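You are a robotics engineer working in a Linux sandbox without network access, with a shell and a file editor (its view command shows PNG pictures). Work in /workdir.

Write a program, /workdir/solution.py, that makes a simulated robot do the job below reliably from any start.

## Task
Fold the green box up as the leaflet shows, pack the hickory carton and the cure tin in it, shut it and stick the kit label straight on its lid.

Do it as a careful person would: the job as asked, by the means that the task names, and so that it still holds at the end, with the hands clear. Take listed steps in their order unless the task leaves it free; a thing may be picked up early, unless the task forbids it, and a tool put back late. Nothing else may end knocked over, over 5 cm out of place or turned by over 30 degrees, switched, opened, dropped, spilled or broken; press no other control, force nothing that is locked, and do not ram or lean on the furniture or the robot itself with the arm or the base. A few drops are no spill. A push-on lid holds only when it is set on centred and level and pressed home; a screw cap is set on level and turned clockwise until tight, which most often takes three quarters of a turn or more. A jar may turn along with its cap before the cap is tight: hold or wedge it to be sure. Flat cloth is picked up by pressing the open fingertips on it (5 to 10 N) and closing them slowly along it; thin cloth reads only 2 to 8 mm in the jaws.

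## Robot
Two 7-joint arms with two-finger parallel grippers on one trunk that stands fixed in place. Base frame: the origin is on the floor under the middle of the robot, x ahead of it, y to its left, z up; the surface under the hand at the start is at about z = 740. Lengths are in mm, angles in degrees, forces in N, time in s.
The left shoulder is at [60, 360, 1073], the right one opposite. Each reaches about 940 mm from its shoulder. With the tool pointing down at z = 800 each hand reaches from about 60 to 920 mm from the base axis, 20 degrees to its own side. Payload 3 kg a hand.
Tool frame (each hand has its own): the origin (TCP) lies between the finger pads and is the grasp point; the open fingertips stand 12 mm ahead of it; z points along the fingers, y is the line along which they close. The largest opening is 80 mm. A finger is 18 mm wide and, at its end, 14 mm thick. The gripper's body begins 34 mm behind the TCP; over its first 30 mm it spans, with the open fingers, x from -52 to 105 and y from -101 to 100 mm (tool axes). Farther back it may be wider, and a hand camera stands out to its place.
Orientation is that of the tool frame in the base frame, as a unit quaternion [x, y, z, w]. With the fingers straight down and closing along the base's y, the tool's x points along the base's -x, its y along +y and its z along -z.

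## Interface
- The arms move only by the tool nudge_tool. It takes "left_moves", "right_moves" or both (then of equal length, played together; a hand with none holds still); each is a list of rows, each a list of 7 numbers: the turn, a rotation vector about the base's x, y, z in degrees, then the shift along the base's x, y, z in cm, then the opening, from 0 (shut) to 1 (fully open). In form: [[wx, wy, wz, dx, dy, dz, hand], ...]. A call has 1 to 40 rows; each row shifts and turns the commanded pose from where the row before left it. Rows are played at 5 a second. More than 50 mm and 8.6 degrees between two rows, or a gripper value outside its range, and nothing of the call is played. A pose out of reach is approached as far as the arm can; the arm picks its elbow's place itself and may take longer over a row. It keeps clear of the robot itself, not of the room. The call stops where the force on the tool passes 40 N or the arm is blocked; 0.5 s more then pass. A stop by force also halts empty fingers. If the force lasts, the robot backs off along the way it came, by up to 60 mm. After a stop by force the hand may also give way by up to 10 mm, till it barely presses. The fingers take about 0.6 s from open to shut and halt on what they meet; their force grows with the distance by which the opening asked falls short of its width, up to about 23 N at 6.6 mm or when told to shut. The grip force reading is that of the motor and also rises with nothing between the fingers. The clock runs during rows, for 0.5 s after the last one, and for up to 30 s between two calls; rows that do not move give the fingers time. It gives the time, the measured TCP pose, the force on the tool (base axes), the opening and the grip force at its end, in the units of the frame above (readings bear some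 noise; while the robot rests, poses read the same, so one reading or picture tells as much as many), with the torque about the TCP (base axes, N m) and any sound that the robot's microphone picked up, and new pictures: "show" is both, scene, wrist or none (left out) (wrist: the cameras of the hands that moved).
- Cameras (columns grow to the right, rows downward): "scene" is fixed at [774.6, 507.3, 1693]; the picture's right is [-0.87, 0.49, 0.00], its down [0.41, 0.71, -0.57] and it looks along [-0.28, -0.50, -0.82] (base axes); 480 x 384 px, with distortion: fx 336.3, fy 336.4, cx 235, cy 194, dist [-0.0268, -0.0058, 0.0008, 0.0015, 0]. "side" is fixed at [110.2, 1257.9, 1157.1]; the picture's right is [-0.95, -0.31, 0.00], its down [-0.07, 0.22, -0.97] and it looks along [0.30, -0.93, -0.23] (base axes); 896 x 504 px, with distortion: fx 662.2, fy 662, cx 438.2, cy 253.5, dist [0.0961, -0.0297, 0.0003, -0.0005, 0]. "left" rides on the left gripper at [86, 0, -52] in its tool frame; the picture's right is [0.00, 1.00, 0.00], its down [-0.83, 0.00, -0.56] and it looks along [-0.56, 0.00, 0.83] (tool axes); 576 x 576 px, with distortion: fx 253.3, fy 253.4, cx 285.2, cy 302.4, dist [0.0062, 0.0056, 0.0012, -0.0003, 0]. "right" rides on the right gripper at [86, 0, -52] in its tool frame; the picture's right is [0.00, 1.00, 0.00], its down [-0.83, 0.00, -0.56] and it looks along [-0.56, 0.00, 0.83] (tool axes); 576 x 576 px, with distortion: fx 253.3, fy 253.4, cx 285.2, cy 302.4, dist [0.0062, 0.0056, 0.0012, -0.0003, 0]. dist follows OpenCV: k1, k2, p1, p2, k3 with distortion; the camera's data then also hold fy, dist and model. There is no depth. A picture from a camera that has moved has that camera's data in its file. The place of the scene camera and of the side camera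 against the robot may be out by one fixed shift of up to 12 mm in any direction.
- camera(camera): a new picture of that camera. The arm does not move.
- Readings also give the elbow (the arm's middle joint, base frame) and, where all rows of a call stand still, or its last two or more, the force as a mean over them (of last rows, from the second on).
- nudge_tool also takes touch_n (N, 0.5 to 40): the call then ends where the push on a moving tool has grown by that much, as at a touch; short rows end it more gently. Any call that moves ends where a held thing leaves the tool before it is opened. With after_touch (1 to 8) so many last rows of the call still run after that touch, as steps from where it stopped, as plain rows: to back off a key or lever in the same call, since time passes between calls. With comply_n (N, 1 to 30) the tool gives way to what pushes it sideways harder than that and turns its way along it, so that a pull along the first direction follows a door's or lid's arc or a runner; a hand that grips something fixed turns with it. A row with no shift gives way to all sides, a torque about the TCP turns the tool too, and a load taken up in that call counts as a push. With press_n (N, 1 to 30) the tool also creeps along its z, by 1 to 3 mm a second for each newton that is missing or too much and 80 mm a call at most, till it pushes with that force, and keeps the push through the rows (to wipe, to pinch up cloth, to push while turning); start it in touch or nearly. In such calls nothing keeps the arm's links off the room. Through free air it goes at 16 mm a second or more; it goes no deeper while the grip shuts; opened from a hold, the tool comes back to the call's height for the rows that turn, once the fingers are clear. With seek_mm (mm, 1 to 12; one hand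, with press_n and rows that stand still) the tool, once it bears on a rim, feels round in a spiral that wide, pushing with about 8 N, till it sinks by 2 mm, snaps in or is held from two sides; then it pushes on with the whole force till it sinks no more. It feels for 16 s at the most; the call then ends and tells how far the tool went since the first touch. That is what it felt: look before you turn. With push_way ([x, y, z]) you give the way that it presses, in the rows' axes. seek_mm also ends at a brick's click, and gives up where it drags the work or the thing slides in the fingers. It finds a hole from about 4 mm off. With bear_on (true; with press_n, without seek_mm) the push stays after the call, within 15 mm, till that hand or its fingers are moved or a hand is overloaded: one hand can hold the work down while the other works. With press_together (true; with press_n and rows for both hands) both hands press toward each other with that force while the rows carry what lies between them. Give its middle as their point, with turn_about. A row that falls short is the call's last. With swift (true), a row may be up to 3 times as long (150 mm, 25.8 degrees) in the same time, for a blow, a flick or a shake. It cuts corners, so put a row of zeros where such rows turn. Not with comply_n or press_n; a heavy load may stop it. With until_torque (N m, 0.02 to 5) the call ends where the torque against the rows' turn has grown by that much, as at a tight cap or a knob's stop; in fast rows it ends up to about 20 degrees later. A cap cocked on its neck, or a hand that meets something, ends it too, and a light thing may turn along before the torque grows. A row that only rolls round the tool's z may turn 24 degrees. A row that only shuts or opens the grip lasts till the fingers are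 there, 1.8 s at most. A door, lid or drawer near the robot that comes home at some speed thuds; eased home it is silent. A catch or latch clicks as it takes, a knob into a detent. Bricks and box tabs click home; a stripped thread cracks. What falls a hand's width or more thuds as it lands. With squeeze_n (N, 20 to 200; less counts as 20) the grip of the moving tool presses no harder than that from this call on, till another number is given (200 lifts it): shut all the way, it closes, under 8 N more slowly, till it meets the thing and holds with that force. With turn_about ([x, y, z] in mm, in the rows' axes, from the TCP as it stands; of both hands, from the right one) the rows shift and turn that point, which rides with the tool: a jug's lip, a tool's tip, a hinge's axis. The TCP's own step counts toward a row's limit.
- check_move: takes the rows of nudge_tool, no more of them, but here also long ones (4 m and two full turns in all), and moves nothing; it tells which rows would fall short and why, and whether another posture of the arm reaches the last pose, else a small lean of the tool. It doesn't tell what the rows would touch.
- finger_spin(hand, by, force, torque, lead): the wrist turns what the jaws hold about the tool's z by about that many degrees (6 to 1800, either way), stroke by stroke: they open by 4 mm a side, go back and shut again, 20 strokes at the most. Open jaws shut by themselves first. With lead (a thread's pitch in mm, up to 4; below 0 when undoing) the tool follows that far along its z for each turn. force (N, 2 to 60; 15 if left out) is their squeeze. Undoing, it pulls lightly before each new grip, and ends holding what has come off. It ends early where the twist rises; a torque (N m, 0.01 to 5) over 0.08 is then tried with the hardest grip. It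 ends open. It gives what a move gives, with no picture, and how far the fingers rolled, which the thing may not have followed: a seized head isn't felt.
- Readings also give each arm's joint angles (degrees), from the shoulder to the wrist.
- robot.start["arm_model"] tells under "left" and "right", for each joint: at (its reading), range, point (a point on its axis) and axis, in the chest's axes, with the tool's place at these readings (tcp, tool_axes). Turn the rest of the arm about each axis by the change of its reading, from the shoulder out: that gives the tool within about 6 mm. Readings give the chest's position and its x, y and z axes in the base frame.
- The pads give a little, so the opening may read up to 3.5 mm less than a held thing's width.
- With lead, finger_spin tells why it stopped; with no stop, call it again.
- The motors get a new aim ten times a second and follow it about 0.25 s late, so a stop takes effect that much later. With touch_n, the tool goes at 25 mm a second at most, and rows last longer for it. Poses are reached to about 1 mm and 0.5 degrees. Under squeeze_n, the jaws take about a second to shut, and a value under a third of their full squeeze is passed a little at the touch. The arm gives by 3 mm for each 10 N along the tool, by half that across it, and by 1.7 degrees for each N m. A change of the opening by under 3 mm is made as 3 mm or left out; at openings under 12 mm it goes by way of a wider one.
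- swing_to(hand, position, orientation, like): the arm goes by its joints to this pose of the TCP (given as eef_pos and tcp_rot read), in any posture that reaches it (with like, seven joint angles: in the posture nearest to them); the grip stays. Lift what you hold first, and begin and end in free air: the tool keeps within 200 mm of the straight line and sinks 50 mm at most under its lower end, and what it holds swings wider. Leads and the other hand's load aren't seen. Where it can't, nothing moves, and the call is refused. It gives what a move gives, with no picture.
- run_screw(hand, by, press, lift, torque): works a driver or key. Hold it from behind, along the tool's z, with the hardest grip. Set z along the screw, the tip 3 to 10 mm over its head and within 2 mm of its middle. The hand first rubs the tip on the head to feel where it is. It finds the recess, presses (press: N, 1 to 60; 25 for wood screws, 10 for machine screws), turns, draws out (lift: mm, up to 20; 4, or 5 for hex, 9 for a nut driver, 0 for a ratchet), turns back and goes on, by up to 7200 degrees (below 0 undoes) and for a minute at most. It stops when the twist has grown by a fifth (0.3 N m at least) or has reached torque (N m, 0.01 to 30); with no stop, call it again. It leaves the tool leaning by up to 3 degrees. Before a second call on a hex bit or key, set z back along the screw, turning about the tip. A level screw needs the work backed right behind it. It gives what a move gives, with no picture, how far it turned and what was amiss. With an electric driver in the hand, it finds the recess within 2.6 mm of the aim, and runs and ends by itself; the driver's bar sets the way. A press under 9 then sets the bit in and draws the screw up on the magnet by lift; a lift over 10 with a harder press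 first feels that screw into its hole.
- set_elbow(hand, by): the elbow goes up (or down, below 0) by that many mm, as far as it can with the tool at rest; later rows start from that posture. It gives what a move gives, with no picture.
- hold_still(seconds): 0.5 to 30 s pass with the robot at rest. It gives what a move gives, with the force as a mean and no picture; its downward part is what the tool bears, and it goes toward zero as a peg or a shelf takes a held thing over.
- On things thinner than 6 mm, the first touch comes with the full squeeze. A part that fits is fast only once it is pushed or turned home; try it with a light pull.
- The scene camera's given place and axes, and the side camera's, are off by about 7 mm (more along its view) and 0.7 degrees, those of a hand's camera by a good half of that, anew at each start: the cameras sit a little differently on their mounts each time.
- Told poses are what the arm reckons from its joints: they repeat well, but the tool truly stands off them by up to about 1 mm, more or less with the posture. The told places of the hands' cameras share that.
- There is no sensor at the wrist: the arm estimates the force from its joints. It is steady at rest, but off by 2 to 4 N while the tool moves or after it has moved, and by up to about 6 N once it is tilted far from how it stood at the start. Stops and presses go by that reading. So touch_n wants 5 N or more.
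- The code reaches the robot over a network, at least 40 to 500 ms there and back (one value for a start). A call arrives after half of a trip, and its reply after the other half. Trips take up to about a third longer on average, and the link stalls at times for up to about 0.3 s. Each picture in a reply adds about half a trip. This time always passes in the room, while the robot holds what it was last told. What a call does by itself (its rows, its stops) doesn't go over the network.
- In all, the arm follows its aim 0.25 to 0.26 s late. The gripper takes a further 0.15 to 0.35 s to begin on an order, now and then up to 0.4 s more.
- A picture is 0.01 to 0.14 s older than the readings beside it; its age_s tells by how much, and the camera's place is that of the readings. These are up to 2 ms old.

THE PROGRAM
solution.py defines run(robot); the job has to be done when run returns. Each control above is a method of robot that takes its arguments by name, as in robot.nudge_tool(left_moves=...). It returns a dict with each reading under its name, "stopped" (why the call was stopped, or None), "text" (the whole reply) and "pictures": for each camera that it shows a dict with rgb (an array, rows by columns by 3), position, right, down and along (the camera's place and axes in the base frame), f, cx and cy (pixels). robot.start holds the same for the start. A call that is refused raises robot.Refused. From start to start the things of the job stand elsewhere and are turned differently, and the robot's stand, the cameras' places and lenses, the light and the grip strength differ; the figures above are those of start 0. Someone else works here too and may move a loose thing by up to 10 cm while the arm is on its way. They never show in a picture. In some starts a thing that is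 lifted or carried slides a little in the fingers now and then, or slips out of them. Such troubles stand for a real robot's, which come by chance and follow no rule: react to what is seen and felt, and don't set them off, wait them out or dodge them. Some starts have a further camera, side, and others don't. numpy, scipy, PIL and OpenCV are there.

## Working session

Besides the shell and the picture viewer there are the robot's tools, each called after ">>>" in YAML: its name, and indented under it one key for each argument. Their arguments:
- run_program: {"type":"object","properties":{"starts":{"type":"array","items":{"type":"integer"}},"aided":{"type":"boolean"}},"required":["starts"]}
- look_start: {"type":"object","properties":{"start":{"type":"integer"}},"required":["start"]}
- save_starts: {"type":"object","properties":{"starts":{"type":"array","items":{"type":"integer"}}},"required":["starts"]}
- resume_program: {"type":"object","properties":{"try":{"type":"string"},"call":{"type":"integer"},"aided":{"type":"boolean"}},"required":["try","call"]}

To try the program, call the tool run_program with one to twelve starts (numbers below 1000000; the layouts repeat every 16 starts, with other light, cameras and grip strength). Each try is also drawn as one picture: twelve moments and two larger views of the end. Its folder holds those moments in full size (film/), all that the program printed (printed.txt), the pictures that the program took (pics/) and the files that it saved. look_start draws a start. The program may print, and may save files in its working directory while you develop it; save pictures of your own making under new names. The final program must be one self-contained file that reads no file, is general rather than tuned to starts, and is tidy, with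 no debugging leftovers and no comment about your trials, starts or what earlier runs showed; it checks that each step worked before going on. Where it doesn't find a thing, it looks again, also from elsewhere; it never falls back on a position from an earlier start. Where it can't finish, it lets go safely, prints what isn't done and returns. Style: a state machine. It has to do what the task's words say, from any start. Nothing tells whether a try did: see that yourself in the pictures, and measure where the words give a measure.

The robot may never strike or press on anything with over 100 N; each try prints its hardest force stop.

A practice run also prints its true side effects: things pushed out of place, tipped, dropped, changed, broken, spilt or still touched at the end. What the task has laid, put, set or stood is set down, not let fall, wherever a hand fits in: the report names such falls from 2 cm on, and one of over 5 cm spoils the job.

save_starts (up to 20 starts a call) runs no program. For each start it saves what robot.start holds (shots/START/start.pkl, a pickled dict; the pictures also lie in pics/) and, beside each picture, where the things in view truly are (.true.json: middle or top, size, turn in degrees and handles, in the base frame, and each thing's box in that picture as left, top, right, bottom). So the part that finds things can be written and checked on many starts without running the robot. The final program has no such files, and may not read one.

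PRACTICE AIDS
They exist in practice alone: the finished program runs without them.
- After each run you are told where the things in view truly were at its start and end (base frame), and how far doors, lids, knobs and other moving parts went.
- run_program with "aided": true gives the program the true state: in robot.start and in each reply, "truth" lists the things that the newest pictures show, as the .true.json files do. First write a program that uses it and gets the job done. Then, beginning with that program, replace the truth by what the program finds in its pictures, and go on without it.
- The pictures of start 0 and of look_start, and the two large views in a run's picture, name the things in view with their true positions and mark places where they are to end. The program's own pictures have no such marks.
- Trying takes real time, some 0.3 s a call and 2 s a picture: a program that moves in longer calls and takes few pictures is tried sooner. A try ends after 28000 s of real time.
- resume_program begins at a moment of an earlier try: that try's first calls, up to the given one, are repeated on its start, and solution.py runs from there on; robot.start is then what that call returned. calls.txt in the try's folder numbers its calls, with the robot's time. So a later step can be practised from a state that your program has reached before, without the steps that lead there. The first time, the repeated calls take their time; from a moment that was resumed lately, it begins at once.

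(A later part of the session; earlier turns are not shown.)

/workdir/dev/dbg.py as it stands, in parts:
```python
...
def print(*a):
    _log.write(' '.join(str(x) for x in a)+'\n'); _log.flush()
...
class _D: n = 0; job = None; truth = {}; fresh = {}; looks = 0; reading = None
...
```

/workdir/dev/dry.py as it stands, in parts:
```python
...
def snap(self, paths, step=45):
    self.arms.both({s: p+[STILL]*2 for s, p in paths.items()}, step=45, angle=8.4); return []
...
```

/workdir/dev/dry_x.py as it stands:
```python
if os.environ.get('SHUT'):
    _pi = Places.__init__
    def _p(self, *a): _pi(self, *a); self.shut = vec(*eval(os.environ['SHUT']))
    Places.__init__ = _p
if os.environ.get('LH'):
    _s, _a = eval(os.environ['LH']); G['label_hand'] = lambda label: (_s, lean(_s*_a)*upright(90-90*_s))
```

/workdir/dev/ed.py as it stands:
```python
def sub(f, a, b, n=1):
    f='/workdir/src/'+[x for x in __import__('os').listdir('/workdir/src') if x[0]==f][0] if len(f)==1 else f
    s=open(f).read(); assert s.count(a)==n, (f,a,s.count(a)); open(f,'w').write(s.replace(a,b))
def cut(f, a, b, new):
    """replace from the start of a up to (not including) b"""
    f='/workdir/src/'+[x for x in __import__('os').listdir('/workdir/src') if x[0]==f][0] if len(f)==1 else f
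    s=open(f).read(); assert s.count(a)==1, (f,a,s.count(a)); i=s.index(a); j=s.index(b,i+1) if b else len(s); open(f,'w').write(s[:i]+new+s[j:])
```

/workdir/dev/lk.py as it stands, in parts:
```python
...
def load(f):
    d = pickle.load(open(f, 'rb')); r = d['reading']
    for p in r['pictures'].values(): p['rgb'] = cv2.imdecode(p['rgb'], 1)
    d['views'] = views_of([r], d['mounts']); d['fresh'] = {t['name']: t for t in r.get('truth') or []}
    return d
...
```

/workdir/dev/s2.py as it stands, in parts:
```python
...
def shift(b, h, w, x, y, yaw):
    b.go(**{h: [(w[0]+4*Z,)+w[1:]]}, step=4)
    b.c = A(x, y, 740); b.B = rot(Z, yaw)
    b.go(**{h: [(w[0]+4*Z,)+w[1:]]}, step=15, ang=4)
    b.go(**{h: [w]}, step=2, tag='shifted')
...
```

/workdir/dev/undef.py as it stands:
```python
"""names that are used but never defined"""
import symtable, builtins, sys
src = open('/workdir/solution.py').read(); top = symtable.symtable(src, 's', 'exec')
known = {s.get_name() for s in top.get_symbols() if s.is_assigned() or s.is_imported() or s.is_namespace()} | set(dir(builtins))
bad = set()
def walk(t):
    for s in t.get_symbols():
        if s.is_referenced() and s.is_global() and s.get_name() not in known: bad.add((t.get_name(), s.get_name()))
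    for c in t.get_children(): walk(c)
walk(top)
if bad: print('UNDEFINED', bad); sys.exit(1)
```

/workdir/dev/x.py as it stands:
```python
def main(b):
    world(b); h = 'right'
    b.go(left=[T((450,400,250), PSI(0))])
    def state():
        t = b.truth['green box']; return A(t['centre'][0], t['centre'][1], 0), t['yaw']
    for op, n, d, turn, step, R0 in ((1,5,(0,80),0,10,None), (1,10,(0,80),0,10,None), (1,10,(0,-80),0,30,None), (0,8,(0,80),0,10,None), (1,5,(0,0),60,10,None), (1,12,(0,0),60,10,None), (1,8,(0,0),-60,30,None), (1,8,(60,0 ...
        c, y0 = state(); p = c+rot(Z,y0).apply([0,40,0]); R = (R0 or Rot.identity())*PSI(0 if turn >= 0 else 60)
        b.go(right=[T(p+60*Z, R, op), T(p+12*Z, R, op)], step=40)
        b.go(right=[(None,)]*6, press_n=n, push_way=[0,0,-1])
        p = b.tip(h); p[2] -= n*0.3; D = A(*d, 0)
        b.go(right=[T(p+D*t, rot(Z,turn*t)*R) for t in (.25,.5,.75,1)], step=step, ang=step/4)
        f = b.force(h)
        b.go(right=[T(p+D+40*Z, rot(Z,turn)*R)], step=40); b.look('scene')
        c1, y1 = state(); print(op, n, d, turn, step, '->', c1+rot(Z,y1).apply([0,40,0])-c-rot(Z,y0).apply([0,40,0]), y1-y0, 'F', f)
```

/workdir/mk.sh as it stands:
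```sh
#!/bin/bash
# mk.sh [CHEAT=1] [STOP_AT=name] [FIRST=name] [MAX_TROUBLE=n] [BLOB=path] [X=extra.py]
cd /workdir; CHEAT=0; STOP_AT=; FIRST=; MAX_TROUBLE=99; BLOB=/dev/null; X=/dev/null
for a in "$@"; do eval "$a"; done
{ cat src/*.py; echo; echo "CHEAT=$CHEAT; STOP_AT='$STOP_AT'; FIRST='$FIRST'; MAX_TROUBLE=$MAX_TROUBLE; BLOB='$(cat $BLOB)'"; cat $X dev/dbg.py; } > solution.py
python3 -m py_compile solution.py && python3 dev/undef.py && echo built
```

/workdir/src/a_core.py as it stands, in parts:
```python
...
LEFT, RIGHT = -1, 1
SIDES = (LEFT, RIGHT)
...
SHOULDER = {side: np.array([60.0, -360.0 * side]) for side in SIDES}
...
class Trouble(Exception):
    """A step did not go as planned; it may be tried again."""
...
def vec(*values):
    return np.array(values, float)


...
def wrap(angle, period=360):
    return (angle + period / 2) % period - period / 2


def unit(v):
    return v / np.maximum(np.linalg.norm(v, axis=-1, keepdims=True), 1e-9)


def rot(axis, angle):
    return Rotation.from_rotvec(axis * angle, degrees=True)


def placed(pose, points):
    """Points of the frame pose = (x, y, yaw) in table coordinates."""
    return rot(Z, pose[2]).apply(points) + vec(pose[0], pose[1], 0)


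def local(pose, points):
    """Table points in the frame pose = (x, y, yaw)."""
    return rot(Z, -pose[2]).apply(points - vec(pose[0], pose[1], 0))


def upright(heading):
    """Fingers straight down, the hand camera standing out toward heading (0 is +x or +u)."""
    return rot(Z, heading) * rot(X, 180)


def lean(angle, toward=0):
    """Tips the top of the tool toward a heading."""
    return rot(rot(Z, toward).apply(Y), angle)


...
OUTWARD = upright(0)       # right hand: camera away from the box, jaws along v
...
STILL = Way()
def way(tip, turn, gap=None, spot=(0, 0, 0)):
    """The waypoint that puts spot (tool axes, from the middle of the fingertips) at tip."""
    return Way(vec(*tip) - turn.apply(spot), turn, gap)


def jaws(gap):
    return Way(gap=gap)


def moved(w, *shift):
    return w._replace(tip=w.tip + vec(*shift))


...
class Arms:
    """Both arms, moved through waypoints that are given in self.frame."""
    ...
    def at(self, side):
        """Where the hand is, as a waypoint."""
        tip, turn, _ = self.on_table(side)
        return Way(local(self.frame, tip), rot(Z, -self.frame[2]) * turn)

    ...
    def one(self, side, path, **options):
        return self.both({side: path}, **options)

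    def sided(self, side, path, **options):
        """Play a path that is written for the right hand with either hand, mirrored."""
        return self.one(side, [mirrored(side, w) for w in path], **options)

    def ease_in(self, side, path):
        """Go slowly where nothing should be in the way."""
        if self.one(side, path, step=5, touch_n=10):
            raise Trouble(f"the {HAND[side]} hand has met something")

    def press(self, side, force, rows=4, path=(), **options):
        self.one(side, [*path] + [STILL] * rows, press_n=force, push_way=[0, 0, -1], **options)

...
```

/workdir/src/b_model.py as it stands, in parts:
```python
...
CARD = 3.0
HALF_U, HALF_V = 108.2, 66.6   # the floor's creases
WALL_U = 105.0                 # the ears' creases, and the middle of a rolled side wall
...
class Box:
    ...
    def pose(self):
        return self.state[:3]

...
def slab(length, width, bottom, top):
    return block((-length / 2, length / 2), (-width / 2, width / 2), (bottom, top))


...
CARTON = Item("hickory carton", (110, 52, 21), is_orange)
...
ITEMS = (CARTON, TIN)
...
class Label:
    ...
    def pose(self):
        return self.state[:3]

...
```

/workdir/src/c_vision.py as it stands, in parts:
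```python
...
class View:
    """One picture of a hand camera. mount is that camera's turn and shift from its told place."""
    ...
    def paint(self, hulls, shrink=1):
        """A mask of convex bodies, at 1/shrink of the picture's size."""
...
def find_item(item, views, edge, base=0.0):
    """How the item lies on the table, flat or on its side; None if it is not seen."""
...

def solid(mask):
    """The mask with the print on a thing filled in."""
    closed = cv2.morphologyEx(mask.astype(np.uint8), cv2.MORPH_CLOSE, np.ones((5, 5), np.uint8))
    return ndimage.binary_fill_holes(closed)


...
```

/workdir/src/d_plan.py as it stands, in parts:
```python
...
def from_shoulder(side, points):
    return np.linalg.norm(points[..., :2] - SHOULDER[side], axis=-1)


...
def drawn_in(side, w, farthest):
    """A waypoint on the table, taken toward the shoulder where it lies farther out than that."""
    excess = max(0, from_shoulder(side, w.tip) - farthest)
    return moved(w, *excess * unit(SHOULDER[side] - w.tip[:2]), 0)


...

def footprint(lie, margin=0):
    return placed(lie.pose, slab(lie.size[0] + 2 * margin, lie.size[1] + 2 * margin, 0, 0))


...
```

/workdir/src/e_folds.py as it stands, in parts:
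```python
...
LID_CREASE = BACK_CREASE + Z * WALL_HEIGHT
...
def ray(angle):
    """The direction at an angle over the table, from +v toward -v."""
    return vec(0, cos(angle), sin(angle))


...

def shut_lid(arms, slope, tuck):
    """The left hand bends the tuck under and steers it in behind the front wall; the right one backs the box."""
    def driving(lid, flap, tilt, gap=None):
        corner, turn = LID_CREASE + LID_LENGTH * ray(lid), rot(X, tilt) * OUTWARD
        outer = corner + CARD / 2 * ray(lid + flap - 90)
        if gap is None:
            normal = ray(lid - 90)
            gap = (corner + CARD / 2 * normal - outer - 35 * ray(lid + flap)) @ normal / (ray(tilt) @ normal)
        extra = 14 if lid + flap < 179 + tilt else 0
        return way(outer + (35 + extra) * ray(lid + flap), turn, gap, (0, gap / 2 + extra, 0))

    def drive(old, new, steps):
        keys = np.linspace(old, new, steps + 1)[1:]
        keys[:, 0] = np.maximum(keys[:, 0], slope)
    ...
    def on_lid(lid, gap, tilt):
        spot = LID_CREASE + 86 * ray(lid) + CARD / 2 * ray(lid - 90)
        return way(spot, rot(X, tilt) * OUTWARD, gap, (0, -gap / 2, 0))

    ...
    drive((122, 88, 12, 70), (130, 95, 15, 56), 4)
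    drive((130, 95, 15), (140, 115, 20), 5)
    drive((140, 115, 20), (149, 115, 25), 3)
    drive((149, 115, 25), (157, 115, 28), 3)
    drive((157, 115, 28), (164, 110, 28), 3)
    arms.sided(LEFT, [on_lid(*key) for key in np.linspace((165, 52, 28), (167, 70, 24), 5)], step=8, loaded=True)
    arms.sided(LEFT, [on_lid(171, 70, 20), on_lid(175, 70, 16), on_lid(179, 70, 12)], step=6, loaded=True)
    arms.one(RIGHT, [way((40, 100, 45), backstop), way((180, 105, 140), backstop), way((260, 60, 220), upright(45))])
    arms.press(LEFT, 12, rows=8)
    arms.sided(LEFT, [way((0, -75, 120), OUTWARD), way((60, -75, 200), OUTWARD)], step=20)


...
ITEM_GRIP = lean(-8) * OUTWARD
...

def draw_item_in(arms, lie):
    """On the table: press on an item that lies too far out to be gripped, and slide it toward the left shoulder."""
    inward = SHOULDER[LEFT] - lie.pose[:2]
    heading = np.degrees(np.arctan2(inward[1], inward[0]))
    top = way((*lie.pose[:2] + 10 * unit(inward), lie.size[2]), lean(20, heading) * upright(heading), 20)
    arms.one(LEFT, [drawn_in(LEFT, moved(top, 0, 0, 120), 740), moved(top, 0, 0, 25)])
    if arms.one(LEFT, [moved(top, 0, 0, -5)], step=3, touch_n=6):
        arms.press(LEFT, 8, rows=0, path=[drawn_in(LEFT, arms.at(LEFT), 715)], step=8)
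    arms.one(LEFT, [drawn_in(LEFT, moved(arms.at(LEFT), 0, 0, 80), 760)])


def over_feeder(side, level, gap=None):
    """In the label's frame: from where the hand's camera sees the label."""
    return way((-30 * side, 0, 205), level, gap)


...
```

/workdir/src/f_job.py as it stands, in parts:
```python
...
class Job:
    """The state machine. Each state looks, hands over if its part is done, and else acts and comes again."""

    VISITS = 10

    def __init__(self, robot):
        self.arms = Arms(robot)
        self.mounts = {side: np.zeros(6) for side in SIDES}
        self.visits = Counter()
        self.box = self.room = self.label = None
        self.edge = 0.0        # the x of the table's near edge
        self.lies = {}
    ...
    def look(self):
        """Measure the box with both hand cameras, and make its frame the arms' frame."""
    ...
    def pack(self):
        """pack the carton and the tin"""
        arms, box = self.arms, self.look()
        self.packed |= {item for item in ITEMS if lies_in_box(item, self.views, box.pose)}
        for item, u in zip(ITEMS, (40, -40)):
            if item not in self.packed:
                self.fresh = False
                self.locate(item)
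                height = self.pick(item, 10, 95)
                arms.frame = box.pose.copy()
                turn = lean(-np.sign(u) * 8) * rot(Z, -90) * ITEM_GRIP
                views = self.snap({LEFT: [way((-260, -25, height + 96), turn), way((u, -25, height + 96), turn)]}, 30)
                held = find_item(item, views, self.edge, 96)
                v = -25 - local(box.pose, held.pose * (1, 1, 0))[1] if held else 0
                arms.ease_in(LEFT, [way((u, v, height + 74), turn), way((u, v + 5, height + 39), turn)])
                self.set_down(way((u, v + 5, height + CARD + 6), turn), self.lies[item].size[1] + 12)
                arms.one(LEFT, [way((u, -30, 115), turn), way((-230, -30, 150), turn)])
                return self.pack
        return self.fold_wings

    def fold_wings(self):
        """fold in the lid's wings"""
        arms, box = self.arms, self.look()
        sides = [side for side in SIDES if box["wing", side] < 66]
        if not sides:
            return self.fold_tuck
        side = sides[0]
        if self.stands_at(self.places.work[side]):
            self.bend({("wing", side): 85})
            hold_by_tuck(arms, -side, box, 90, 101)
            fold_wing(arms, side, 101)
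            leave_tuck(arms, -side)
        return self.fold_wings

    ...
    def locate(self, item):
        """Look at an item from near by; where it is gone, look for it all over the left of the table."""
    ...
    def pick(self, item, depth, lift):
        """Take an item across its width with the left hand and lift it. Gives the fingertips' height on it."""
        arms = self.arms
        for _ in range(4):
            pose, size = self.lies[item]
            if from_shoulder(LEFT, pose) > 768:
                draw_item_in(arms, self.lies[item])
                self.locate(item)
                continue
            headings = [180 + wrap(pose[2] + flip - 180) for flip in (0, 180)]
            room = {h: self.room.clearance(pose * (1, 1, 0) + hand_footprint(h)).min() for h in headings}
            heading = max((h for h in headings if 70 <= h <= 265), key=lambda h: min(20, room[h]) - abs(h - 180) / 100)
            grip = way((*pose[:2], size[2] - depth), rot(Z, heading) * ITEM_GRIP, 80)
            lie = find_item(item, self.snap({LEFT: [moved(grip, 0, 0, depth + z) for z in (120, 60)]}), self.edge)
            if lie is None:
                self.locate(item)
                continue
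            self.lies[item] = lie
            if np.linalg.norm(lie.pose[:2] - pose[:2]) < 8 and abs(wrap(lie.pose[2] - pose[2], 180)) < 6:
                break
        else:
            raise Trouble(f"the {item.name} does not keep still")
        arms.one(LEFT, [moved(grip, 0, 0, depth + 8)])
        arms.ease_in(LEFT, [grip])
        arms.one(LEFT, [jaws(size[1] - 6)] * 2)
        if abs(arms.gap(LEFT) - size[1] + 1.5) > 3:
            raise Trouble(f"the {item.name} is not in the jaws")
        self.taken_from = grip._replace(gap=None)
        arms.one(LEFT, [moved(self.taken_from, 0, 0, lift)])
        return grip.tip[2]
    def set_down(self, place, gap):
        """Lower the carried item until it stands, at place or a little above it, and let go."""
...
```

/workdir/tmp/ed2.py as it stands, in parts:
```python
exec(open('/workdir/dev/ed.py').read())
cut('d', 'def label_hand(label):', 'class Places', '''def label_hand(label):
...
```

View /workdir/tmp/a.png

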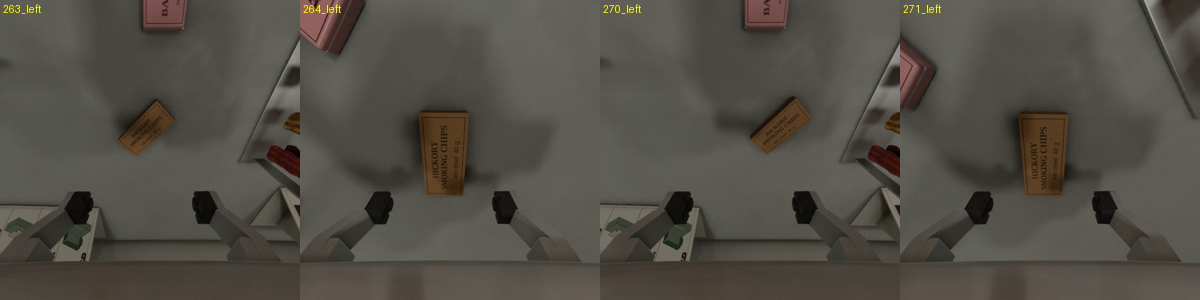

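```bash
cd /workdir && grep -hE "  #[0-9]+ pack:" runs/131_start21[0-4]/log.txt | awk '{print $5,$6,$7}' | tr '\n' ';' | cut -c1-500; echo; python3 - <<'EOF'
exec(open('/workdir/dev/ed.py').read())
cut('e', 'def draw_item_in(arms, lie):', 'def over_feeder(', '''def drag_item(arms, lie, shift):
    """On the table: press on an item that cannot be gripped where it lies, and slide it by a shift."""
    heading = np.degrees(np.arctan2(shift[1], shift[0]))
    top = way((*lie.pose[:2] + 10 * unit(shift), lie.size[2]), lean(20, heading) * upright(heading), 20)
    arms.one(LEFT, [drawn_in(LEFT, moved(top, *60 * unit(shift), 120), 740), moved(top, 0, 0, 25)])
    if arms.one(LEFT, [moved(top, 0, 0, -5)], step=3, touch_n=6):
        arms.press(LEFT, 8, rows=0, path=[moved(arms.at(LEFT), *shift, 0)], step=8)
    arms.one(LEFT, [drawn_in(LEFT, moved(arms.at(LEFT), 0, 0, 80), 760)])


''')
sub('d', '''def footprint(lie, margin=0):''', '''def shift_to_grip(pose, box):
    """How an item has to be shifted, into the left hand's reach or away from the folded box; None if it need not."""
    u, v, _ = local(box.pose, pose * (1, 1, 0))
    if box.firm and -260 < u < -WALL_U and abs(v) < 190:
        return rot(Z, box.pose[2]).apply(X)[:2] * (-285 - u)
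    if from_shoulder(LEFT, pose) > 768:
        return unit(SHOULDER[LEFT] - pose[:2]) * (from_shoulder(LEFT, pose) - 725)
    return None


def footprint(lie, margin=0):''')
sub('f', '''            if from_shoulder(LEFT, pose) > 768:
                draw_item_in(arms, self.lies[item])
''', '''            if (shift := shift_to_grip(pose, self.box)) is not None:
                drag_item(arms, self.lies[item], shift)
''')
sub('c', '''def solid(mask):''', '''def emptier_half(views, pose):
    """The side of the open box at this pose on which less of the items shows."""
    def filled(side):
        half = placed(pose, slab(WALL_U, 2 * HALF_V, 24, 24) + X * side * WALL_U / 2)
        return sum(np.count_nonzero(view.paint([half]) & item.colour(view)) for view in views for item in ITEMS)

    return LEFT if filled(RIGHT) > filled(LEFT) + 300 else RIGHT


def solid(mask):''')
sub('f', 'VISITS = 10', 'VISITS = 15')
cut('f', '''        for item, u in zip(ITEMS, (40, -40)):''', '''    def fold_wings(self):''', '''        waiting = [item for item in ITEMS if item not in self.packed]
        if not waiting:
            return self.fold_wings
        item, half, self.fresh = waiting[0], emptier_half(self.views, box.pose), False
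        self.locate(item)
        height = self.pick(item, 10, 95)
        arms.frame = box.pose.copy()
        u, v, turn = 40 * half, -7, lean(-8 * half) * rot(Z, -90) * ITEM_GRIP
        views = self.snap({LEFT: [way((-260, v, height + 96), turn), way((u, v, height + 96), turn)]}, 30)
        held = find_item(item, views, self.edge, 96)
        v = v - local(box.pose, held.pose * (1, 1, 0))[1] if held else 0
        arms.ease_in(LEFT, [way((u, v, height + 74), turn), way((u, v + 5, height + 39), turn)])
        self.set_down(way((u, v + 5, height + CARD + 6), turn), self.lies[item].size[1] + 12)
        arms.one(LEFT, [way((u, -30, 115), turn), way((-230, -30, 150), turn)])
        return self.pack

''')
EOF
cat > tmp/half.py <<'EOF'
import sys, glob, pickle, re; sys.path.insert(0,'/workdir')
G={}; exec(''.join(open(f).read() for f in sorted(glob.glob('/workdir/src/*.py'))), G); globals().update(G)
class R: pass
out=[]
for run in sorted(glob.glob('/workdir/runs/129_*')+glob.glob('/workdir/runs/13[01]_*')):
    log=open(run+'/log.txt').read().split('\n'); looks=[]; last=None
    for i,l in enumerate(log):
        if l.startswith('LOOK'): last=int(l.split()[1][1:])
        if l.startswith('STATE pack'):
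            nxt=next((x for x in log[i+1:i+4] if x.startswith('LOOK')),None); looks.append(int(nxt.split()[1][1:]) if nxt else last)
    s=run[-3:]+':'
    for n in looks[:-1]:
        d=pickle.load(open(run+'/look%03d.pkl'%n,'rb')); r=d['reading']
        for p in r['pictures'].values(): p['rgb']=cv2.imdecode(p['rgb'],1)
        rb=R(); rb.start=r; a=Arms(rb); views=[View(a,sd,d['mounts'][sd]) for sd in SIDES]; pose=d['result'][:3]
        f=lambda side: sum(np.count_nonzero(v.paint([placed(pose, slab(WALL_U, 2*HALF_V, 24, 24)+X*side*WALL_U/2)]) & it.colour(v)) for v in views for it in ITEMS)
        s+=' %d/%d%s'%(f(LEFT),f(RIGHT),'LR'[emptier_half(views,pose)>0])
    out.append(s)
print('; '.join(out))
EOF
python3 tmp/half.py; grep -n "lies_in_box\|find_item" dev/dry.py | cut -c1-220
```

```text
l[39.9 4.1 49.5];l[-230.3 -28.6 149.8];l[-39.6 3.4 50.2];l[-229.6 -29.8 149.3];l[40.3 4.4 49.5];l[-230.6 -30.3 150.6];l[-40.8 3.6 50.6];l[-229.7 -29.7 150.0];l[39.8 5.1 49.3];l[-229.4 -30.2 149.8];l[-40.4 1.7 49.8];l[-230.2 -29.7 150.0];l[39.8 2.1 50.1];l[-229.9 -29.4 151.0];l[-40.5 3.6 49.4];l[-230.0 -30.6 150.4];

192: 0/0R 0/2399L; 193: 0/0R 0/2477L; 194: 0/0R 0/2401L; 195: 0/0R 0/2372L; 196: 0/0R 49/2476L; 206: 0/0R 0/2364L; 197: 0/0R 0/2406L; 198: 0/0R 0/2354L; 199: 0/0R 0/2322L; 200: 0/0R 48/2424L; 201: 0/0R 0/2408L; 202: 0/0R 4/2388L; 203: 0/0R 0/2366L; 204: 0/0R 0/2372L; 205: 0/0R 4/2468L; 207: 0/0R 42/2402L; 210: 0/0R 0/0R 0/2423L; 211: 0/0R 0/2324L; 212: 0/0R 0/2323L; 214: 0/0R 0/2338L; 217: 0/0R 0/2316L; 219: 0/0R 0/2356L; 220: 0/0R 0/2441L; 223: 0/0R 0/2435L
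15:G['follow_box'] = lambda *a, **k: 1; G['fit_edges'] = lambda *a, **k: sys._getframe(1).f_code.co_name != 'stick_label' and sys._getframe(2).f_code.co_name != 'stick_label' or sys._getframe(1).f_code.co_name == 'face_l
16:G['find_item'] = lambda item, views, *a, **k: job.lies[item] if len(a) < 2 else None
```

```bash
cd /workdir && cat > dev/drop.py <<'EOF'
_pick = Job.pick
def _drop_pick(self, item, depth, lift):
    h = _pick(self, item, depth, lift)
    if lift > 50 and DROPS[item.name[0]]:
        u = DROPS[item.name[0]].pop(0); a = self.arms; a.frame = self.box.pose.copy()
        turn = lean(-8 if item is CARTON else 8) * rot(Z, -90) * ITEM_GRIP
        a.one(LEFT, [way((-260, -7, h + 96), turn), way((u, -7, h + 96), turn)]); a.one(LEFT, [jaws(70)] * 3); self.taken_from = None
        a.one(LEFT, [STILL] * 3, show='wrist'); T = _D.truth[item.name]
        print('DROPPED', item.name, u, local(self.box.pose, vec(*T['centre'])) - Z * 740, wrap(T['yaw'] - self.box.pose[2], 180), T['tilt'])
        raise Trouble('test drop')
    return h
Job.pick = _drop_pick
EOF
{ echo "DROPS = {'h': [-160, -135, -115], 'c': [-200, -140, -112]}"; cat dev/drop.py; } > tmp/x.py; sed -i 's/^G\[.find_item.\] = /G["emptier_half"] = lambda *a: 1; &/' dev/dry.py; ./mk.sh && python3 dev/dry.py 12 | tail -2 && ./mk.sh BLOB=runs/131_start220/state218.bin X=tmp/x.py STOP_AT=fold_wings
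```

```text
built
  lay_label                      hands 999 arm  81 margin 30 r j4 err 1 j6 17r fast 17 
  press_on_lid<lay_label         hands 999 arm  81 margin 50 l j2 err 1 j6 71l fast 5 
built
```

>>> resume_program:
  try: "131_start220"
  call: 218
  aided: true

```text
start 220: the program ran to its end; ended at 1696 s after 343 calls; force stops 2, the hardest at 40 N; side effects: ck chips was dropped, not set down; hickory carton was let fall 9 cm into its place; picture: runs/134_start220/film.png
truly, at the start (base frame, mm): green box middle [722.0, 80.0, 742.0], turned 70.0 degrees; hickory carton middle [671.0, 468.0, 750.0], turned 157.0 degrees; green box inside top [719.0, 82.0, 743.0], turned 70.0 degrees; cure tin middle [503.0, 339.0, 750.0], turned 119.0 degrees; kit label middle [699.0, -276.0, 815.0], turned -54.0 degrees; green box left inner wall middle [650.0, -119.0, 742.0], turned to -0.0 degrees (shut 90.0, open 0.0); green box left wall top middle [662.0, -86.0, 742.0], turned to -0.0 degrees (shut 90.0, open 0.0); label feeder middle [720.0, -261.0, 777.0], turned -54.0 degrees; green box left outer wall middle [674.0, -52.0, 742.0], turned to 0.0 degrees (shut 90.0, open 0.0); green box left back ear middle [584.0, -13.0, 742.0], turned to -0.0 degrees (shut 90.0, open 0.0); green box left front ear middle [768.0, -80.0, 742.0], turned to -0.0 degrees (shut 90.0, open 0.0); green box left lid wing middle [495.0, 34.0, 742.0], turned to -0.0 degrees (shut 90.0, open 0.0); green box tuck flap middle [450.0, 179.0, 742.0], turned to 0.0 degrees (shut 90.0, open 0.0); green box right lid wing middle [578.0, 262.0, 742.0], turned to -0.0 degrees (shut 90.0, open 0.0); green box back wall middle [629.0, 114.0, 742.0], turned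 to -0.0 degrees (shut 90.0, open 0.0); green box lid middle [538.0, 147.0, 742.0], turned to -0.0 degrees (shut 90.0, open 0.0)
truly, at the end (base frame, mm): green box middle [522.0, 122.0, 741.0], turned -90.0 degrees; hickory carton middle [509.0, 276.0, 766.0], turned 174.0 degrees; green box inside top [526.0, 122.0, 743.0], turned -90.0 degrees; cure tin middle [512.0, 523.0, 750.0], turned -180.0 degrees; kit label middle [699.0, -276.0, 815.0], turned -54.0 degrees; green box left lid wing middle [597.0, 243.0, 872.0], turned to 0.4 degrees (shut 90.0, open 0.0); green box tuck flap middle [609.0, 122.0, 964.0], turned to -0.3 degrees (shut 90.0, open 0.0); green box left wall top middle [522.0, 227.0, 807.0], turned to 80.8 degrees (shut 90.0, open 0.0); green box lid middle [597.0, 122.0, 871.0], turned to -6.0 degrees (shut 90.0, open 0.0); green box right lid wing middle [598.0, 1.0, 872.0], turned to 0.3 degrees (shut 90.0, open 0.0); green box left inner wall middle [522.0, 223.0, 776.0], turned to 98.5 degrees (shut 90.0, open 0.0); green box left outer wall middle [522.0, 230.0, 774.0], turned to 89.6 degrees (shut 90.0, open 0.0); green box left back ear middle [559.0, 227.0, 773.0], turned to 89.6 degrees (shut 90.0, open 0.0); green box front wall middle [456.0, 122.0, 774.0], turned to 90.1 degrees (shut 90.0, open 0.0); green box back wall middle [589.0, 122.0, 774.0], turned to 89.2 degrees (shut 90.0, open 0.0); green box right wall top middle [523.0, 17.0, 807.0], turned to 87.1 degrees (shut 90.0, open 0.0)
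truly, parts that move: green box left inner wall turns from 90 (shut) to 0 (open) degrees: -0 at the start, -0 to 98.5 on the way, 98.5 at the end; green box left wall top turns from 90 (shut) to 0 (open) degrees: -0 at the start, -0 to 80.8 on the way, 80.8 at the end; green box left outer wall turns from 90 (shut) to 0 (open) degrees: 0 at the start, 0 to 90 on the way, 89.6 at the end; green box left back ear turns from 90 (shut) to 0 (open) degrees: -0 at the start, -0 to 89.6 on the way, 89.6 at the end; green box left front ear turns from 90 (shut) to 0 (open) degrees: -0 at the start, -0 to 89.6 on the way, 89.6 at the end; green box left lid wing turns from 90 (shut) to 0 (open) degrees: -0 at the start, -0 to 0.4 on the way, 0.4 at the end; green box tuck flap turns from 90 (shut) to 0 (open) degrees: 0 at the start, -0.3 to 0 on the way, -0.3 at the end; green box right lid wing turns from 90 (shut) to 0 (open) degrees: -0 at the start, -0 to 0.3 on the way, 0.3 at the end
```

```bash
cd /workdir && grep -E "^(DROPPED|TROUBLE|Not)" runs/134_start220/log.txt | cut -c1-120 | head -12; echo; grep -E "^ITEM|drag_item" runs/134_start220/log.txt | sed -E 's/ J\[.*//; s/ ## .*//; s/array//' | cut -c1-110 | head -34
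```

```text
DROPPED hickory carton -160 [-159 -8 10] -89.77179421267596 0
TROUBLE pack test drop
DROPPED hickory carton -135 [-155 -7 26] 84.32850797937812 90
TROUBLE pack test drop
TROUBLE pack the hickory carton does not keep still
TROUBLE pack the hickory carton does not keep still
TROUBLE pack the hickory carton does not keep still
TROUBLE pack the hickory carton does not keep still
TROUBLE pack the hickory carton does not keep still
TROUBLE pack the hickory carton does not keep still
TROUBLE pack the hickory carton does not keep still
TROUBLE pack the hickory carton does not keep still

ITEM hickory carton (([704, 498, -46]), 21) err[1.5 1.5 0.0]
ITEM hickory carton (([704, 496, -46]), 21) err[0.8 -0.5 0.0]
ITEM hickory carton None None
ITEM hickory carton (([514, 283, 0]), 21) err[-0.8 1.0 0.0]
  #234 drag_item:1524 t=638 | l[514.0 293.7 45.3] F[2 0 1] g19.8
  #235 drag_item:1525 t=641 | l[513.9 292.9 24.4] F[-1 -3 3] g19.8 STOP: stopped in row 10 (left hand): the fo
  #236 drag_item:1525 t=642 | l[513.8 293.6 24.8] F[3 -1 3] g19.8 TOUCH
  #237 drag_item:1526 t=644 | l[514.1 308.1 23.9] F[3 -1 4] g19.8 STOP: stopped in row 4 (left hand): the forc
  #238 drag_item:1526 t=647 | l[514.9 418.0 23.2] F[0 -2 9] g19.8
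  #239 drag_item:1527 t=649 | l[514.1 418.3 100.7] F[1 -2 2] g19.8
ITEM hickory carton (([518, 397, 0]), 21) err[3.0 0.2 0.0]
ITEM hickory carton (([517, 396, 0]), 21) err[2.2 -0.5 0.0]
ITEM hickory carton (([517, 279, -8]), 52) err[1.2 0.8 -2.0]
  #253 drag_item:1524 t=685 | l[516.8 289.1 76.0] F[1 -1 1] g20.4
  #254 drag_item:1525 t=688 | l[517.8 289.0 53.1] F[2 0 2] g20.4 TOUCH
  #255 drag_item:1526 t=692 | l[518.1 418.2 35.5] F[1 -1 2] g20.4
  #256 drag_item:1527 t=694 | l[517.2 418.2 115.8] F[2 -2 1] g20.4
ITEM hickory carton (([518, 278, -6]), 52) err[2.0 0.2 0.0]
  #258 drag_item:1524 t=702 | l[518.2 288.6 76.9] F[3 0 2] g20.2
  #259 drag_item:1525 t=704 | l[519.1 287.7 53.5] F[2 -1 4] g20.2 TOUCH
  #260 drag_item:1526 t=709 | l[518.7 419.4 34.0] F[2 -2 3] g20.2
  #261 drag_item:1527 t=710 | l[518.2 418.3 114.3] F[1 0 2] g20.2
ITEM hickory carton (([519, 278, -6]), 52) err[1.8 0.5 0.0]
  #263 drag_item:1524 t=718 | l[517.8 288.8 76.8] F[2 -1 1] g20.4
  #264 drag_item:1525 t=721 | l[518.4 288.9 53.5] F[3 -1 2] g20.4 TOUCH
  #265 drag_item:1526 t=725 | l[518.5 418.2 34.6] F[1 -1 3] g20.4
  #266 drag_item:1527 t=727 | l[518.6 417.9 114.8] F[1 -2 1] g20.4
ITEM hickory carton (([519, 278, -6]), 52) err[1.8 -0.2 0.0]
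  #268 drag_item:1524 t=735 | l[517.4 288.3 76.9] F[-0 -1 -1] g19.6
  #269 drag_item:1525 t=738 | l[519.0 287.8 53.8] F[2 -2 3] g19.6 TOUCH
  #270 drag_item:1526 t=742 | l[519.0 418.6 35.9] F[1 -0 2] g19.6
  #271 drag_item:1527 t=743 | l[518.4 418.3 115.6] F[2 -1 3] g19.6
ITEM hickory carton (([520, 278, -6]), 52) err[2.5 0.2 0.0]
ITEM hickory carton (([520, 278, -6]), 52) err[2.5 -0.2 0.0]
```

```bash
cd /workdir && python3 - <<'EOF'
exec(open('/workdir/dev/ed.py').read())
sub('e', '''    top = way((*lie.pose[:2] + 10 * unit(shift), lie.size[2]), lean(20, heading) * upright(heading), 20)
''', '''    top = way((*lie.pose[:2], lie.size[2]), lean(20, heading) * upright(heading), 20, (9, 0, 0))
''')
sub('e', '''    if arms.one(LEFT, [moved(top, 0, 0, -5)], step=3, touch_n=6):''', '''    if arms.one(LEFT, [moved(top, 0, 0, -5)], step=2, touch_n=6):''')
sub('e', '''moved(top, *60 * unit(shift), 120), 740), moved(top, 0, 0, 25)])''', '''moved(top, *60 * unit(shift), 120), 740), moved(top, 0, 0, 18)])''')
sub('f', '''raise Trouble(f"the {item.name} does not keep still")''', '''raise Trouble(f"the {item.name} does not lie ready to be gripped")''')
EOF
{ echo "DROPS = {'h': [-135, -122, -115], 'c': [-200, -140, -118]}"; cat dev/drop.py; } > tmp/x.py; ./mk.sh BLOB=runs/131_start220/state218.bin X=tmp/x.py STOP_AT=fold_wings MAX_TROUBLE=10
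```

```text
built
```

>>> resume_program:
  try: "131_start220"
  call: 218
  aided: true

```text
start 220: the program ran to its end; ended at 995 s after 150 calls; force stops 0; side effects: none; picture: runs/135_start220/film.png
truly, at the start (base frame, mm): green box middle [722.0, 80.0, 742.0], turned 70.0 degrees; hickory carton middle [671.0, 468.0, 750.0], turned 157.0 degrees; green box inside top [719.0, 82.0, 743.0], turned 70.0 degrees; cure tin middle [503.0, 339.0, 750.0], turned 119.0 degrees; kit label middle [699.0, -276.0, 815.0], turned -54.0 degrees; green box left inner wall middle [650.0, -119.0, 742.0], turned to -0.0 degrees (shut 90.0, open 0.0); green box left wall top middle [662.0, -86.0, 742.0], turned to -0.0 degrees (shut 90.0, open 0.0); label feeder middle [720.0, -261.0, 777.0], turned -54.0 degrees; green box left outer wall middle [674.0, -52.0, 742.0], turned to 0.0 degrees (shut 90.0, open 0.0); green box left back ear middle [584.0, -13.0, 742.0], turned to -0.0 degrees (shut 90.0, open 0.0); green box left front ear middle [768.0, -80.0, 742.0], turned to -0.0 degrees (shut 90.0, open 0.0); green box left lid wing middle [495.0, 34.0, 742.0], turned to -0.0 degrees (shut 90.0, open 0.0); green box tuck flap middle [450.0, 179.0, 742.0], turned to 0.0 degrees (shut 90.0, open 0.0); green box right lid wing middle [578.0, 262.0, 742.0], turned to -0.0 degrees (shut 90.0, open 0.0); green box back wall middle [629.0, 114.0, 742.0], turned to -0.0 degrees (shut 90.0, open 0.0); green box lid middle [538.0, 147.0, 742.0], turned to -0.0 degrees (shut 90.0, open 0.0)
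truly, at the end (base frame, mm): green box middle [524.0, 111.0, 741.0], turned -92.0 degrees; hickory carton middle [526.0, 72.0, 753.0], turned 178.0 degrees; green box inside top [528.0, 111.0, 743.0], turned -92.0 degrees; cure tin middle [527.0, 154.0, 753.0], turned 177.0 degrees; kit label middle [699.0, -276.0, 815.0], turned -54.0 degrees; green box right lid wing middle [595.0, -12.0, 872.0], turned to 0.3 degrees (shut 90.0, open 0.0); green box left lid wing middle [602.0, 231.0, 872.0], turned to 0.6 degrees (shut 90.0, open 0.0); green box tuck flap middle [609.0, 109.0, 964.0], turned to -0.3 degrees (shut 90.0, open 0.0); green box left wall top middle [527.0, 216.0, 807.0], turned to 81.0 degrees (shut 90.0, open 0.0); green box right wall top middle [521.0, 6.0, 807.0], turned to 87.1 degrees (shut 90.0, open 0.0); green box lid middle [599.0, 109.0, 871.0], turned to -5.7 degrees (shut 90.0, open 0.0); green box left outer wall middle [527.0, 220.0, 774.0], turned to 89.6 degrees (shut 90.0, open 0.0); green box right outer wall middle [521.0, 3.0, 774.0], turned to 89.6 degrees (shut 90.0, open 0.0); green box left inner wall middle [527.0, 213.0, 776.0], turned to 98.3 degrees (shut 90.0, open 0.0); green box right back ear middle [558.0, 5.0, 773.0], turned to 89.6 degrees (shut 90.0, open 0.0); green box right inner wall middle [522.0, 10.0, 775.0], turned to 92.2 degrees (shut 90.0, open 0.0)
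truly, parts that move: green box left inner wall turns from 90 (shut) to 0 (open) degrees: -0 at the start, -0 to 98.5 on the way, 98.3 at the end; green box left wall top turns from 90 (shut) to 0 (open) degrees: -0 at the start, -0 to 81 on the way, 81 at the end; green box left outer wall turns from 90 (shut) to 0 (open) degrees: 0 at the start, 0 to 89.6 on the way, 89.6 at the end; green box left back ear turns from 90 (shut) to 0 (open) degrees: -0 at the start, -0 to 89.6 on the way, 89.6 at the end; green box left front ear turns from 90 (shut) to 0 (open) degrees: -0 at the start, -0 to 89.6 on the way, 89.6 at the end; green box left lid wing turns from 90 (shut) to 0 (open) degrees: -0 at the start, -0 to 0.7 on the way, 0.6 at the end; green box tuck flap turns from 90 (shut) to 0 (open) degrees: 0 at the start, -0.3 to 0 on the way, -0.3 at the end; green box right lid wing turns from 90 (shut) to 0 (open) degrees: -0 at the start, -0 to 0.3 on the way, 0.3 at the end
```

```bash
cd /workdir && grep -E "^(DROPPED|TROUBLE|Not|ITEM)|drag_item:1526" runs/135_start220/log.txt | grep -v "test drop" | sed -E 's/ J\[.*//; s/ ## .*//; s/array//; s/hickory carton/C/; s/cure tin/T/; s/(\.[0-9])[0-9]+/\1/; s/ITEM //; s/[()]//g; s/ err.*//; s/.*drag_item.*/drag/' | cut -c1-90 | tr '\n' '|' | sed 's/DROPPED/\nDROPPED/g'
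```

```text
C [703, 498, -47], 21|C [704, 496, -46], 21|
DROPPED C -135 [-174 -7 10] 85.2 180|C None None|C [516, 298, -3], 21|drag|C [519, 407, -3], 21|C [518, 407, -4], 21|
DROPPED C -122 [-169 -2 10] -88.7 0|C [523, 293, 0], 21|drag|C [526, 396, 3], 21|C [524, 396, 1], 21|
DROPPED C -115 [-155 -7 10] 82.4 180|C [517, 277, -9], 21|drag|C [518, 404, -8], 21|C [518, 406, -9], 21|C [513, 80, 0], 21|T [513, 523, 0], 21|T [514, 523, 0], 21|
DROPPED T -200 [-215 1 10] 58.9 0|T [525, 337, -32], 21|drag|T [527, 402, -30], 21|T [526, 402, -31], 21|
DROPPED T -140 [-143 -6 10] 87.9 0|T [518, 264, -1], 21|drag|T [520, 404, -1], 21|T [518, 404, -2], 21|
DROPPED T -118 [-185 -15 10] 35.9 180|T [509, 306, -54], 21|drag|T [515, 396, -54], 21|T [514, 396, -53], 21|TROUBLE pack stopped in row 13 left hand: the held thing left the tool; the commanded pose|T [520, 277, -8], 54|drag|T [520, 295, -4], 21|drag|T [526, 392, -12], 21|T [524, 391, -13], 21|T [518, 151, -4], 21|
```

```bash
cd /workdir && { echo "DROPS = {'h': [-95], 'c': []}"; cat dev/drop.py; } > tmp/x.py; ./mk.sh BLOB=runs/131_start220/state218.bin X=tmp/x.py STOP_AT=stick_label MAX_TROUBLE=5
```

```text
built
```

>>> resume_program:
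  try: "131_start220"
  call: 218
  aided: true

```text
start 220: the program ran to its end; ended at 840 s after 98 calls; force stops 0; side effects: ck chips was dropped, not set down; hickory carton was let fall 9 cm into its place; picture: runs/136_start220/film.png
truly, at the start (base frame, mm): green box middle [722.0, 80.0, 742.0], turned 70.0 degrees; hickory carton middle [671.0, 468.0, 750.0], turned 157.0 degrees; green box inside top [719.0, 82.0, 743.0], turned 70.0 degrees; cure tin middle [503.0, 339.0, 750.0], turned 119.0 degrees; kit label middle [699.0, -276.0, 815.0], turned -54.0 degrees; green box left inner wall middle [650.0, -119.0, 742.0], turned to -0.0 degrees (shut 90.0, open 0.0); green box left wall top middle [662.0, -86.0, 742.0], turned to -0.0 degrees (shut 90.0, open 0.0); label feeder middle [720.0, -261.0, 777.0], turned -54.0 degrees; green box left outer wall middle [674.0, -52.0, 742.0], turned to 0.0 degrees (shut 90.0, open 0.0); green box left back ear middle [584.0, -13.0, 742.0], turned to -0.0 degrees (shut 90.0, open 0.0); green box left front ear middle [768.0, -80.0, 742.0], turned to -0.0 degrees (shut 90.0, open 0.0); green box left lid wing middle [495.0, 34.0, 742.0], turned to -0.0 degrees (shut 90.0, open 0.0); green box tuck flap middle [450.0, 179.0, 742.0], turned to 0.0 degrees (shut 90.0, open 0.0); green box right lid wing middle [578.0, 262.0, 742.0], turned to -0.0 degrees (shut 90.0, open 0.0); green box back wall middle [629.0, 114.0, 742.0], turned to -0.0 degrees (shut 90.0, open 0.0); green box lid middle [538.0, 147.0, 742.0], turned to -0.0 degrees (shut 90.0, open 0.0)
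truly, at the end (base frame, mm): green box middle [519.0, 56.0, 741.0], turned -90.0 degrees; hickory carton middle [511.0, 108.0, 753.0], turned -180.0 degrees; green box inside top [523.0, 56.0, 743.0], turned -90.0 degrees; cure tin middle [519.0, 15.0, 753.0], turned -180.0 degrees; kit label middle [699.0, -276.0, 815.0], turned -54.0 degrees; green box left wall top middle [520.0, 161.0, 807.0], turned to 81.0 degrees (shut 90.0, open 0.0); green box right wall top middle [518.0, -49.0, 807.0], turned to 87.1 degrees (shut 90.0, open 0.0); green box left lid wing middle [516.0, 152.0, 791.0], turned to 91.9 degrees (shut 90.0, open 0.0); green box right lid wing middle [514.0, -39.0, 791.0], turned to 93.3 degrees (shut 90.0, open 0.0); green box left outer wall middle [520.0, 165.0, 774.0], turned to 89.6 degrees (shut 90.0, open 0.0); green box right outer wall middle [518.0, -52.0, 774.0], turned to 89.6 degrees (shut 90.0, open 0.0); green box left inner wall middle [519.0, 158.0, 776.0], turned to 98.3 degrees (shut 90.0, open 0.0); green box right inner wall middle [518.0, -45.0, 775.0], turned to 92.3 degrees (shut 90.0, open 0.0); green box right back ear middle [554.0, -49.0, 772.0], turned to 89.6 degrees (shut 90.0, open 0.0); label feeder middle [720.0, -261.0, 777.0], turned -54.0 degrees; green box lid middle [519.0, 56.0, 815.0], turned to 81.7 degrees (shut 90.0, open 0.0)
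truly, parts that move: green box left inner wall turns from 90 (shut) to 0 (open) degrees: -0 at the start, -0 to 98.5 on the way, 98.3 at the end; green box left wall top turns from 90 (shut) to 0 (open) degrees: -0 at the start, -0 to 81 on the way, 81 at the end; green box left outer wall turns from 90 (shut) to 0 (open) degrees: 0 at the start, 0 to 89.7 on the way, 89.6 at the end; green box left back ear turns from 90 (shut) to 0 (open) degrees: -0 at the start, -0 to 89.6 on the way, 89.6 at the end; green box left front ear turns from 90 (shut) to 0 (open) degrees: -0 at the start, -0 to 89.6 on the way, 89.6 at the end; green box left lid wing turns from 90 (shut) to 0 (open) degrees: -0 at the start, -0 to 166.2 on the way, 91.9 at the end; green box tuck flap turns from 90 (shut) to 0 (open) degrees: 0 at the start, -0.3 to 113.5 on the way, 97 at the end; green box right lid wing turns from 90 (shut) to 0 (open) degrees: -0 at the start, -0 to 170.5 on the way, 93.3 at the end
```

```bash
cd /workdir && grep -E "shut_lid|^LOOK" runs/136_start220/log.txt | tail -8 | sed -E 's/ J\[.*\] ##/ ##/; s/LT=.*RI=[0-9]+//' | cut -c1-170; echo; for f in runs/129_*/log.txt runs/13[01]_*/log.txt; do grep -E "shut_lid" $f | tail -2 | head -1 | awk '{printf "%s ", $7}' | tr -d ']'; done; echo; for f in runs/129_*/log.txt runs/13[01]_*/log.txt; do grep -B1 "STATE stick_label" $f | grep -oE " lid=[0-9]+" | tr -d '\n' | sed 's/ lid=/ /'; done
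```

```text
  #300 shut_lid:1494 t=801 | l[-0.3 163.3 230.4] F[1 -1 3] g69.6 ## B=91 lid=-27 tk=52  Rw=93 box[1 1] y0
  #305 shut_lid:1499 t=814 | r[39.8 75.9 41.2] F[2 -1 0] g79.6 ## F=90 B=91 lid=31 tk=87  Rw=93 box[1 1] y0
  #311 shut_lid:1505 t=825 | l[-0.1 -47.7 73.8] F[-0 -1 6] g70.0 ## F=90 B=91 lid=75 tk=101  Rw=93 box[-0 -1] y-1
  #312 shut_lid:1506 t=827 | l[0.6 -51.5 70.0] F[-2 1 17] g70.2 ## F=90 B=91 lid=82 tk=96  Rw=93 box[-0 -1] y-1
  #313 shut_lid:1507 t=831 | (l F[-1 1 18]) | r[259.9 60.1 219.8] F[0 0 0] g79.6 ## F=90 B=91 lid=82 tk=96  Rw=93 box[-0 -1] y-1
  #314 shut_lid:1508 t=833 | l[0.6 -51.8 70.4] F[0 2 12] g70.2 ## F=90 B=91 lid=82 tk=97  Rw=93 box[-0 -1] y-1
  #315 shut_lid:1509 t=836 | l[-60.7 -76.4 194.2] F[2 0 2] g69.8 ## F=90 B=91 lid=82 tk=97 LT=81 LI=98 Lw=92 RT=87 Rw=93 box[-0 -1] y0
LOOK #316 q=0.89 [517 57 -91] cpu0.8 err[-1.6 1.1 -0.9] F=90 B=90 lid=82 tk=90 LT=90(81) LI=90(98)

57.6 57.3 56.6 56.4 57.3 56.6 57.6 57.5 57.2 58.0 56.7 57.1 57.6 57.2 56.8 57.0 57.5 57.2 57.2 56.7 56.7 56.7 57.2 56.9 
 90 84 89 85 84 84 85 85 85 85 85 85 84 85 85 90 84 84 84 85 84 84 84
```

```bash
cd /workdir && python3 - <<'EOF'
exec(open('/workdir/dev/ed.py').read())
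sub('e', '''    """The left hand bends the tuck under and steers it in behind the front wall; the right one backs the box."""
''', '''    """The left hand bends the tuck under and steers it in behind the front wall; the right one backs the box.

    Gives True where the lid is felt to be home.
    """
''')
sub('e', '''    arms.press(LEFT, 12, rows=8)
    arms.sided(LEFT, [way((0, -75, 120), OUTWARD), way((60, -75, 200), OUTWARD)], step=20)
''', '''    for force in (12, 20, 28):
        arms.press(LEFT, force, rows=8)
        if home := arms.at(LEFT).tip[2] < on_lid(177, 70, 12).tip[2]:
            break
    arms.sided(LEFT, [way((0, -75, 120), OUTWARD), way((60, -75, 200), OUTWARD)], step=20)
    return home
''')
sub('f', '''        shut_lid(arms, slope, tuck)
        return self.shut
''', '''        if not shut_lid(arms, slope, tuck) and self.look().lid_slope > 168:
            print("Not done: something keeps the lid from going home, so the label was left out too.")
            return None
        return self.shut
''')
sub('f', '''        u, v, turn = 40 * half, -7, lean(-8 * half) * rot(Z, -90) * ITEM_GRIP
        views = self.snap({LEFT: [way((-260, v, height + 96), turn), way((u, v, height + 96), turn)]}, 30)
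        held = find_item(item, views, self.edge, 96)
        v = v - local(box.pose, held.pose * (1, 1, 0))[1] if held else 0
''', '''        u, turn = 40 * half, lean(-8 * half) * rot(Z, -90) * ITEM_GRIP
        views = self.snap({LEFT: [way((-260, 0, height + 96), turn), way((u, 0, height + 96), turn)]}, 30)
        held = find_item(item, views, self.edge, 96)
        v = -local(box.pose, held.pose * (1, 1, 0))[1] if held else 0
''')
G={}; import glob; exec(''.join(open(f).read() for f in sorted(glob.glob('/workdir/src/*.py'))), G); globals().update(G)
for lid in (175,177,179,181.5):
    spot = LID_CREASE + 86 * ray(lid) + CARD / 2 * ray(lid - 90); print(lid, way(spot, rot(X, 12) * OUTWARD, 70, (0, -35, 0)).tip)
EOF
./mk.sh BLOB=runs/131_start220/state218.bin X=tmp/x.py STOP_AT=stick_label MAX_TROUBLE=5
```

```text
175 [  0.         -53.17717645  68.21277674]
177 [  0.         -53.43880208  65.22192736]
179 [  0.         -53.5958892   62.22376932]
181.5 [  0.         -53.6449614   58.47135925]
built
```

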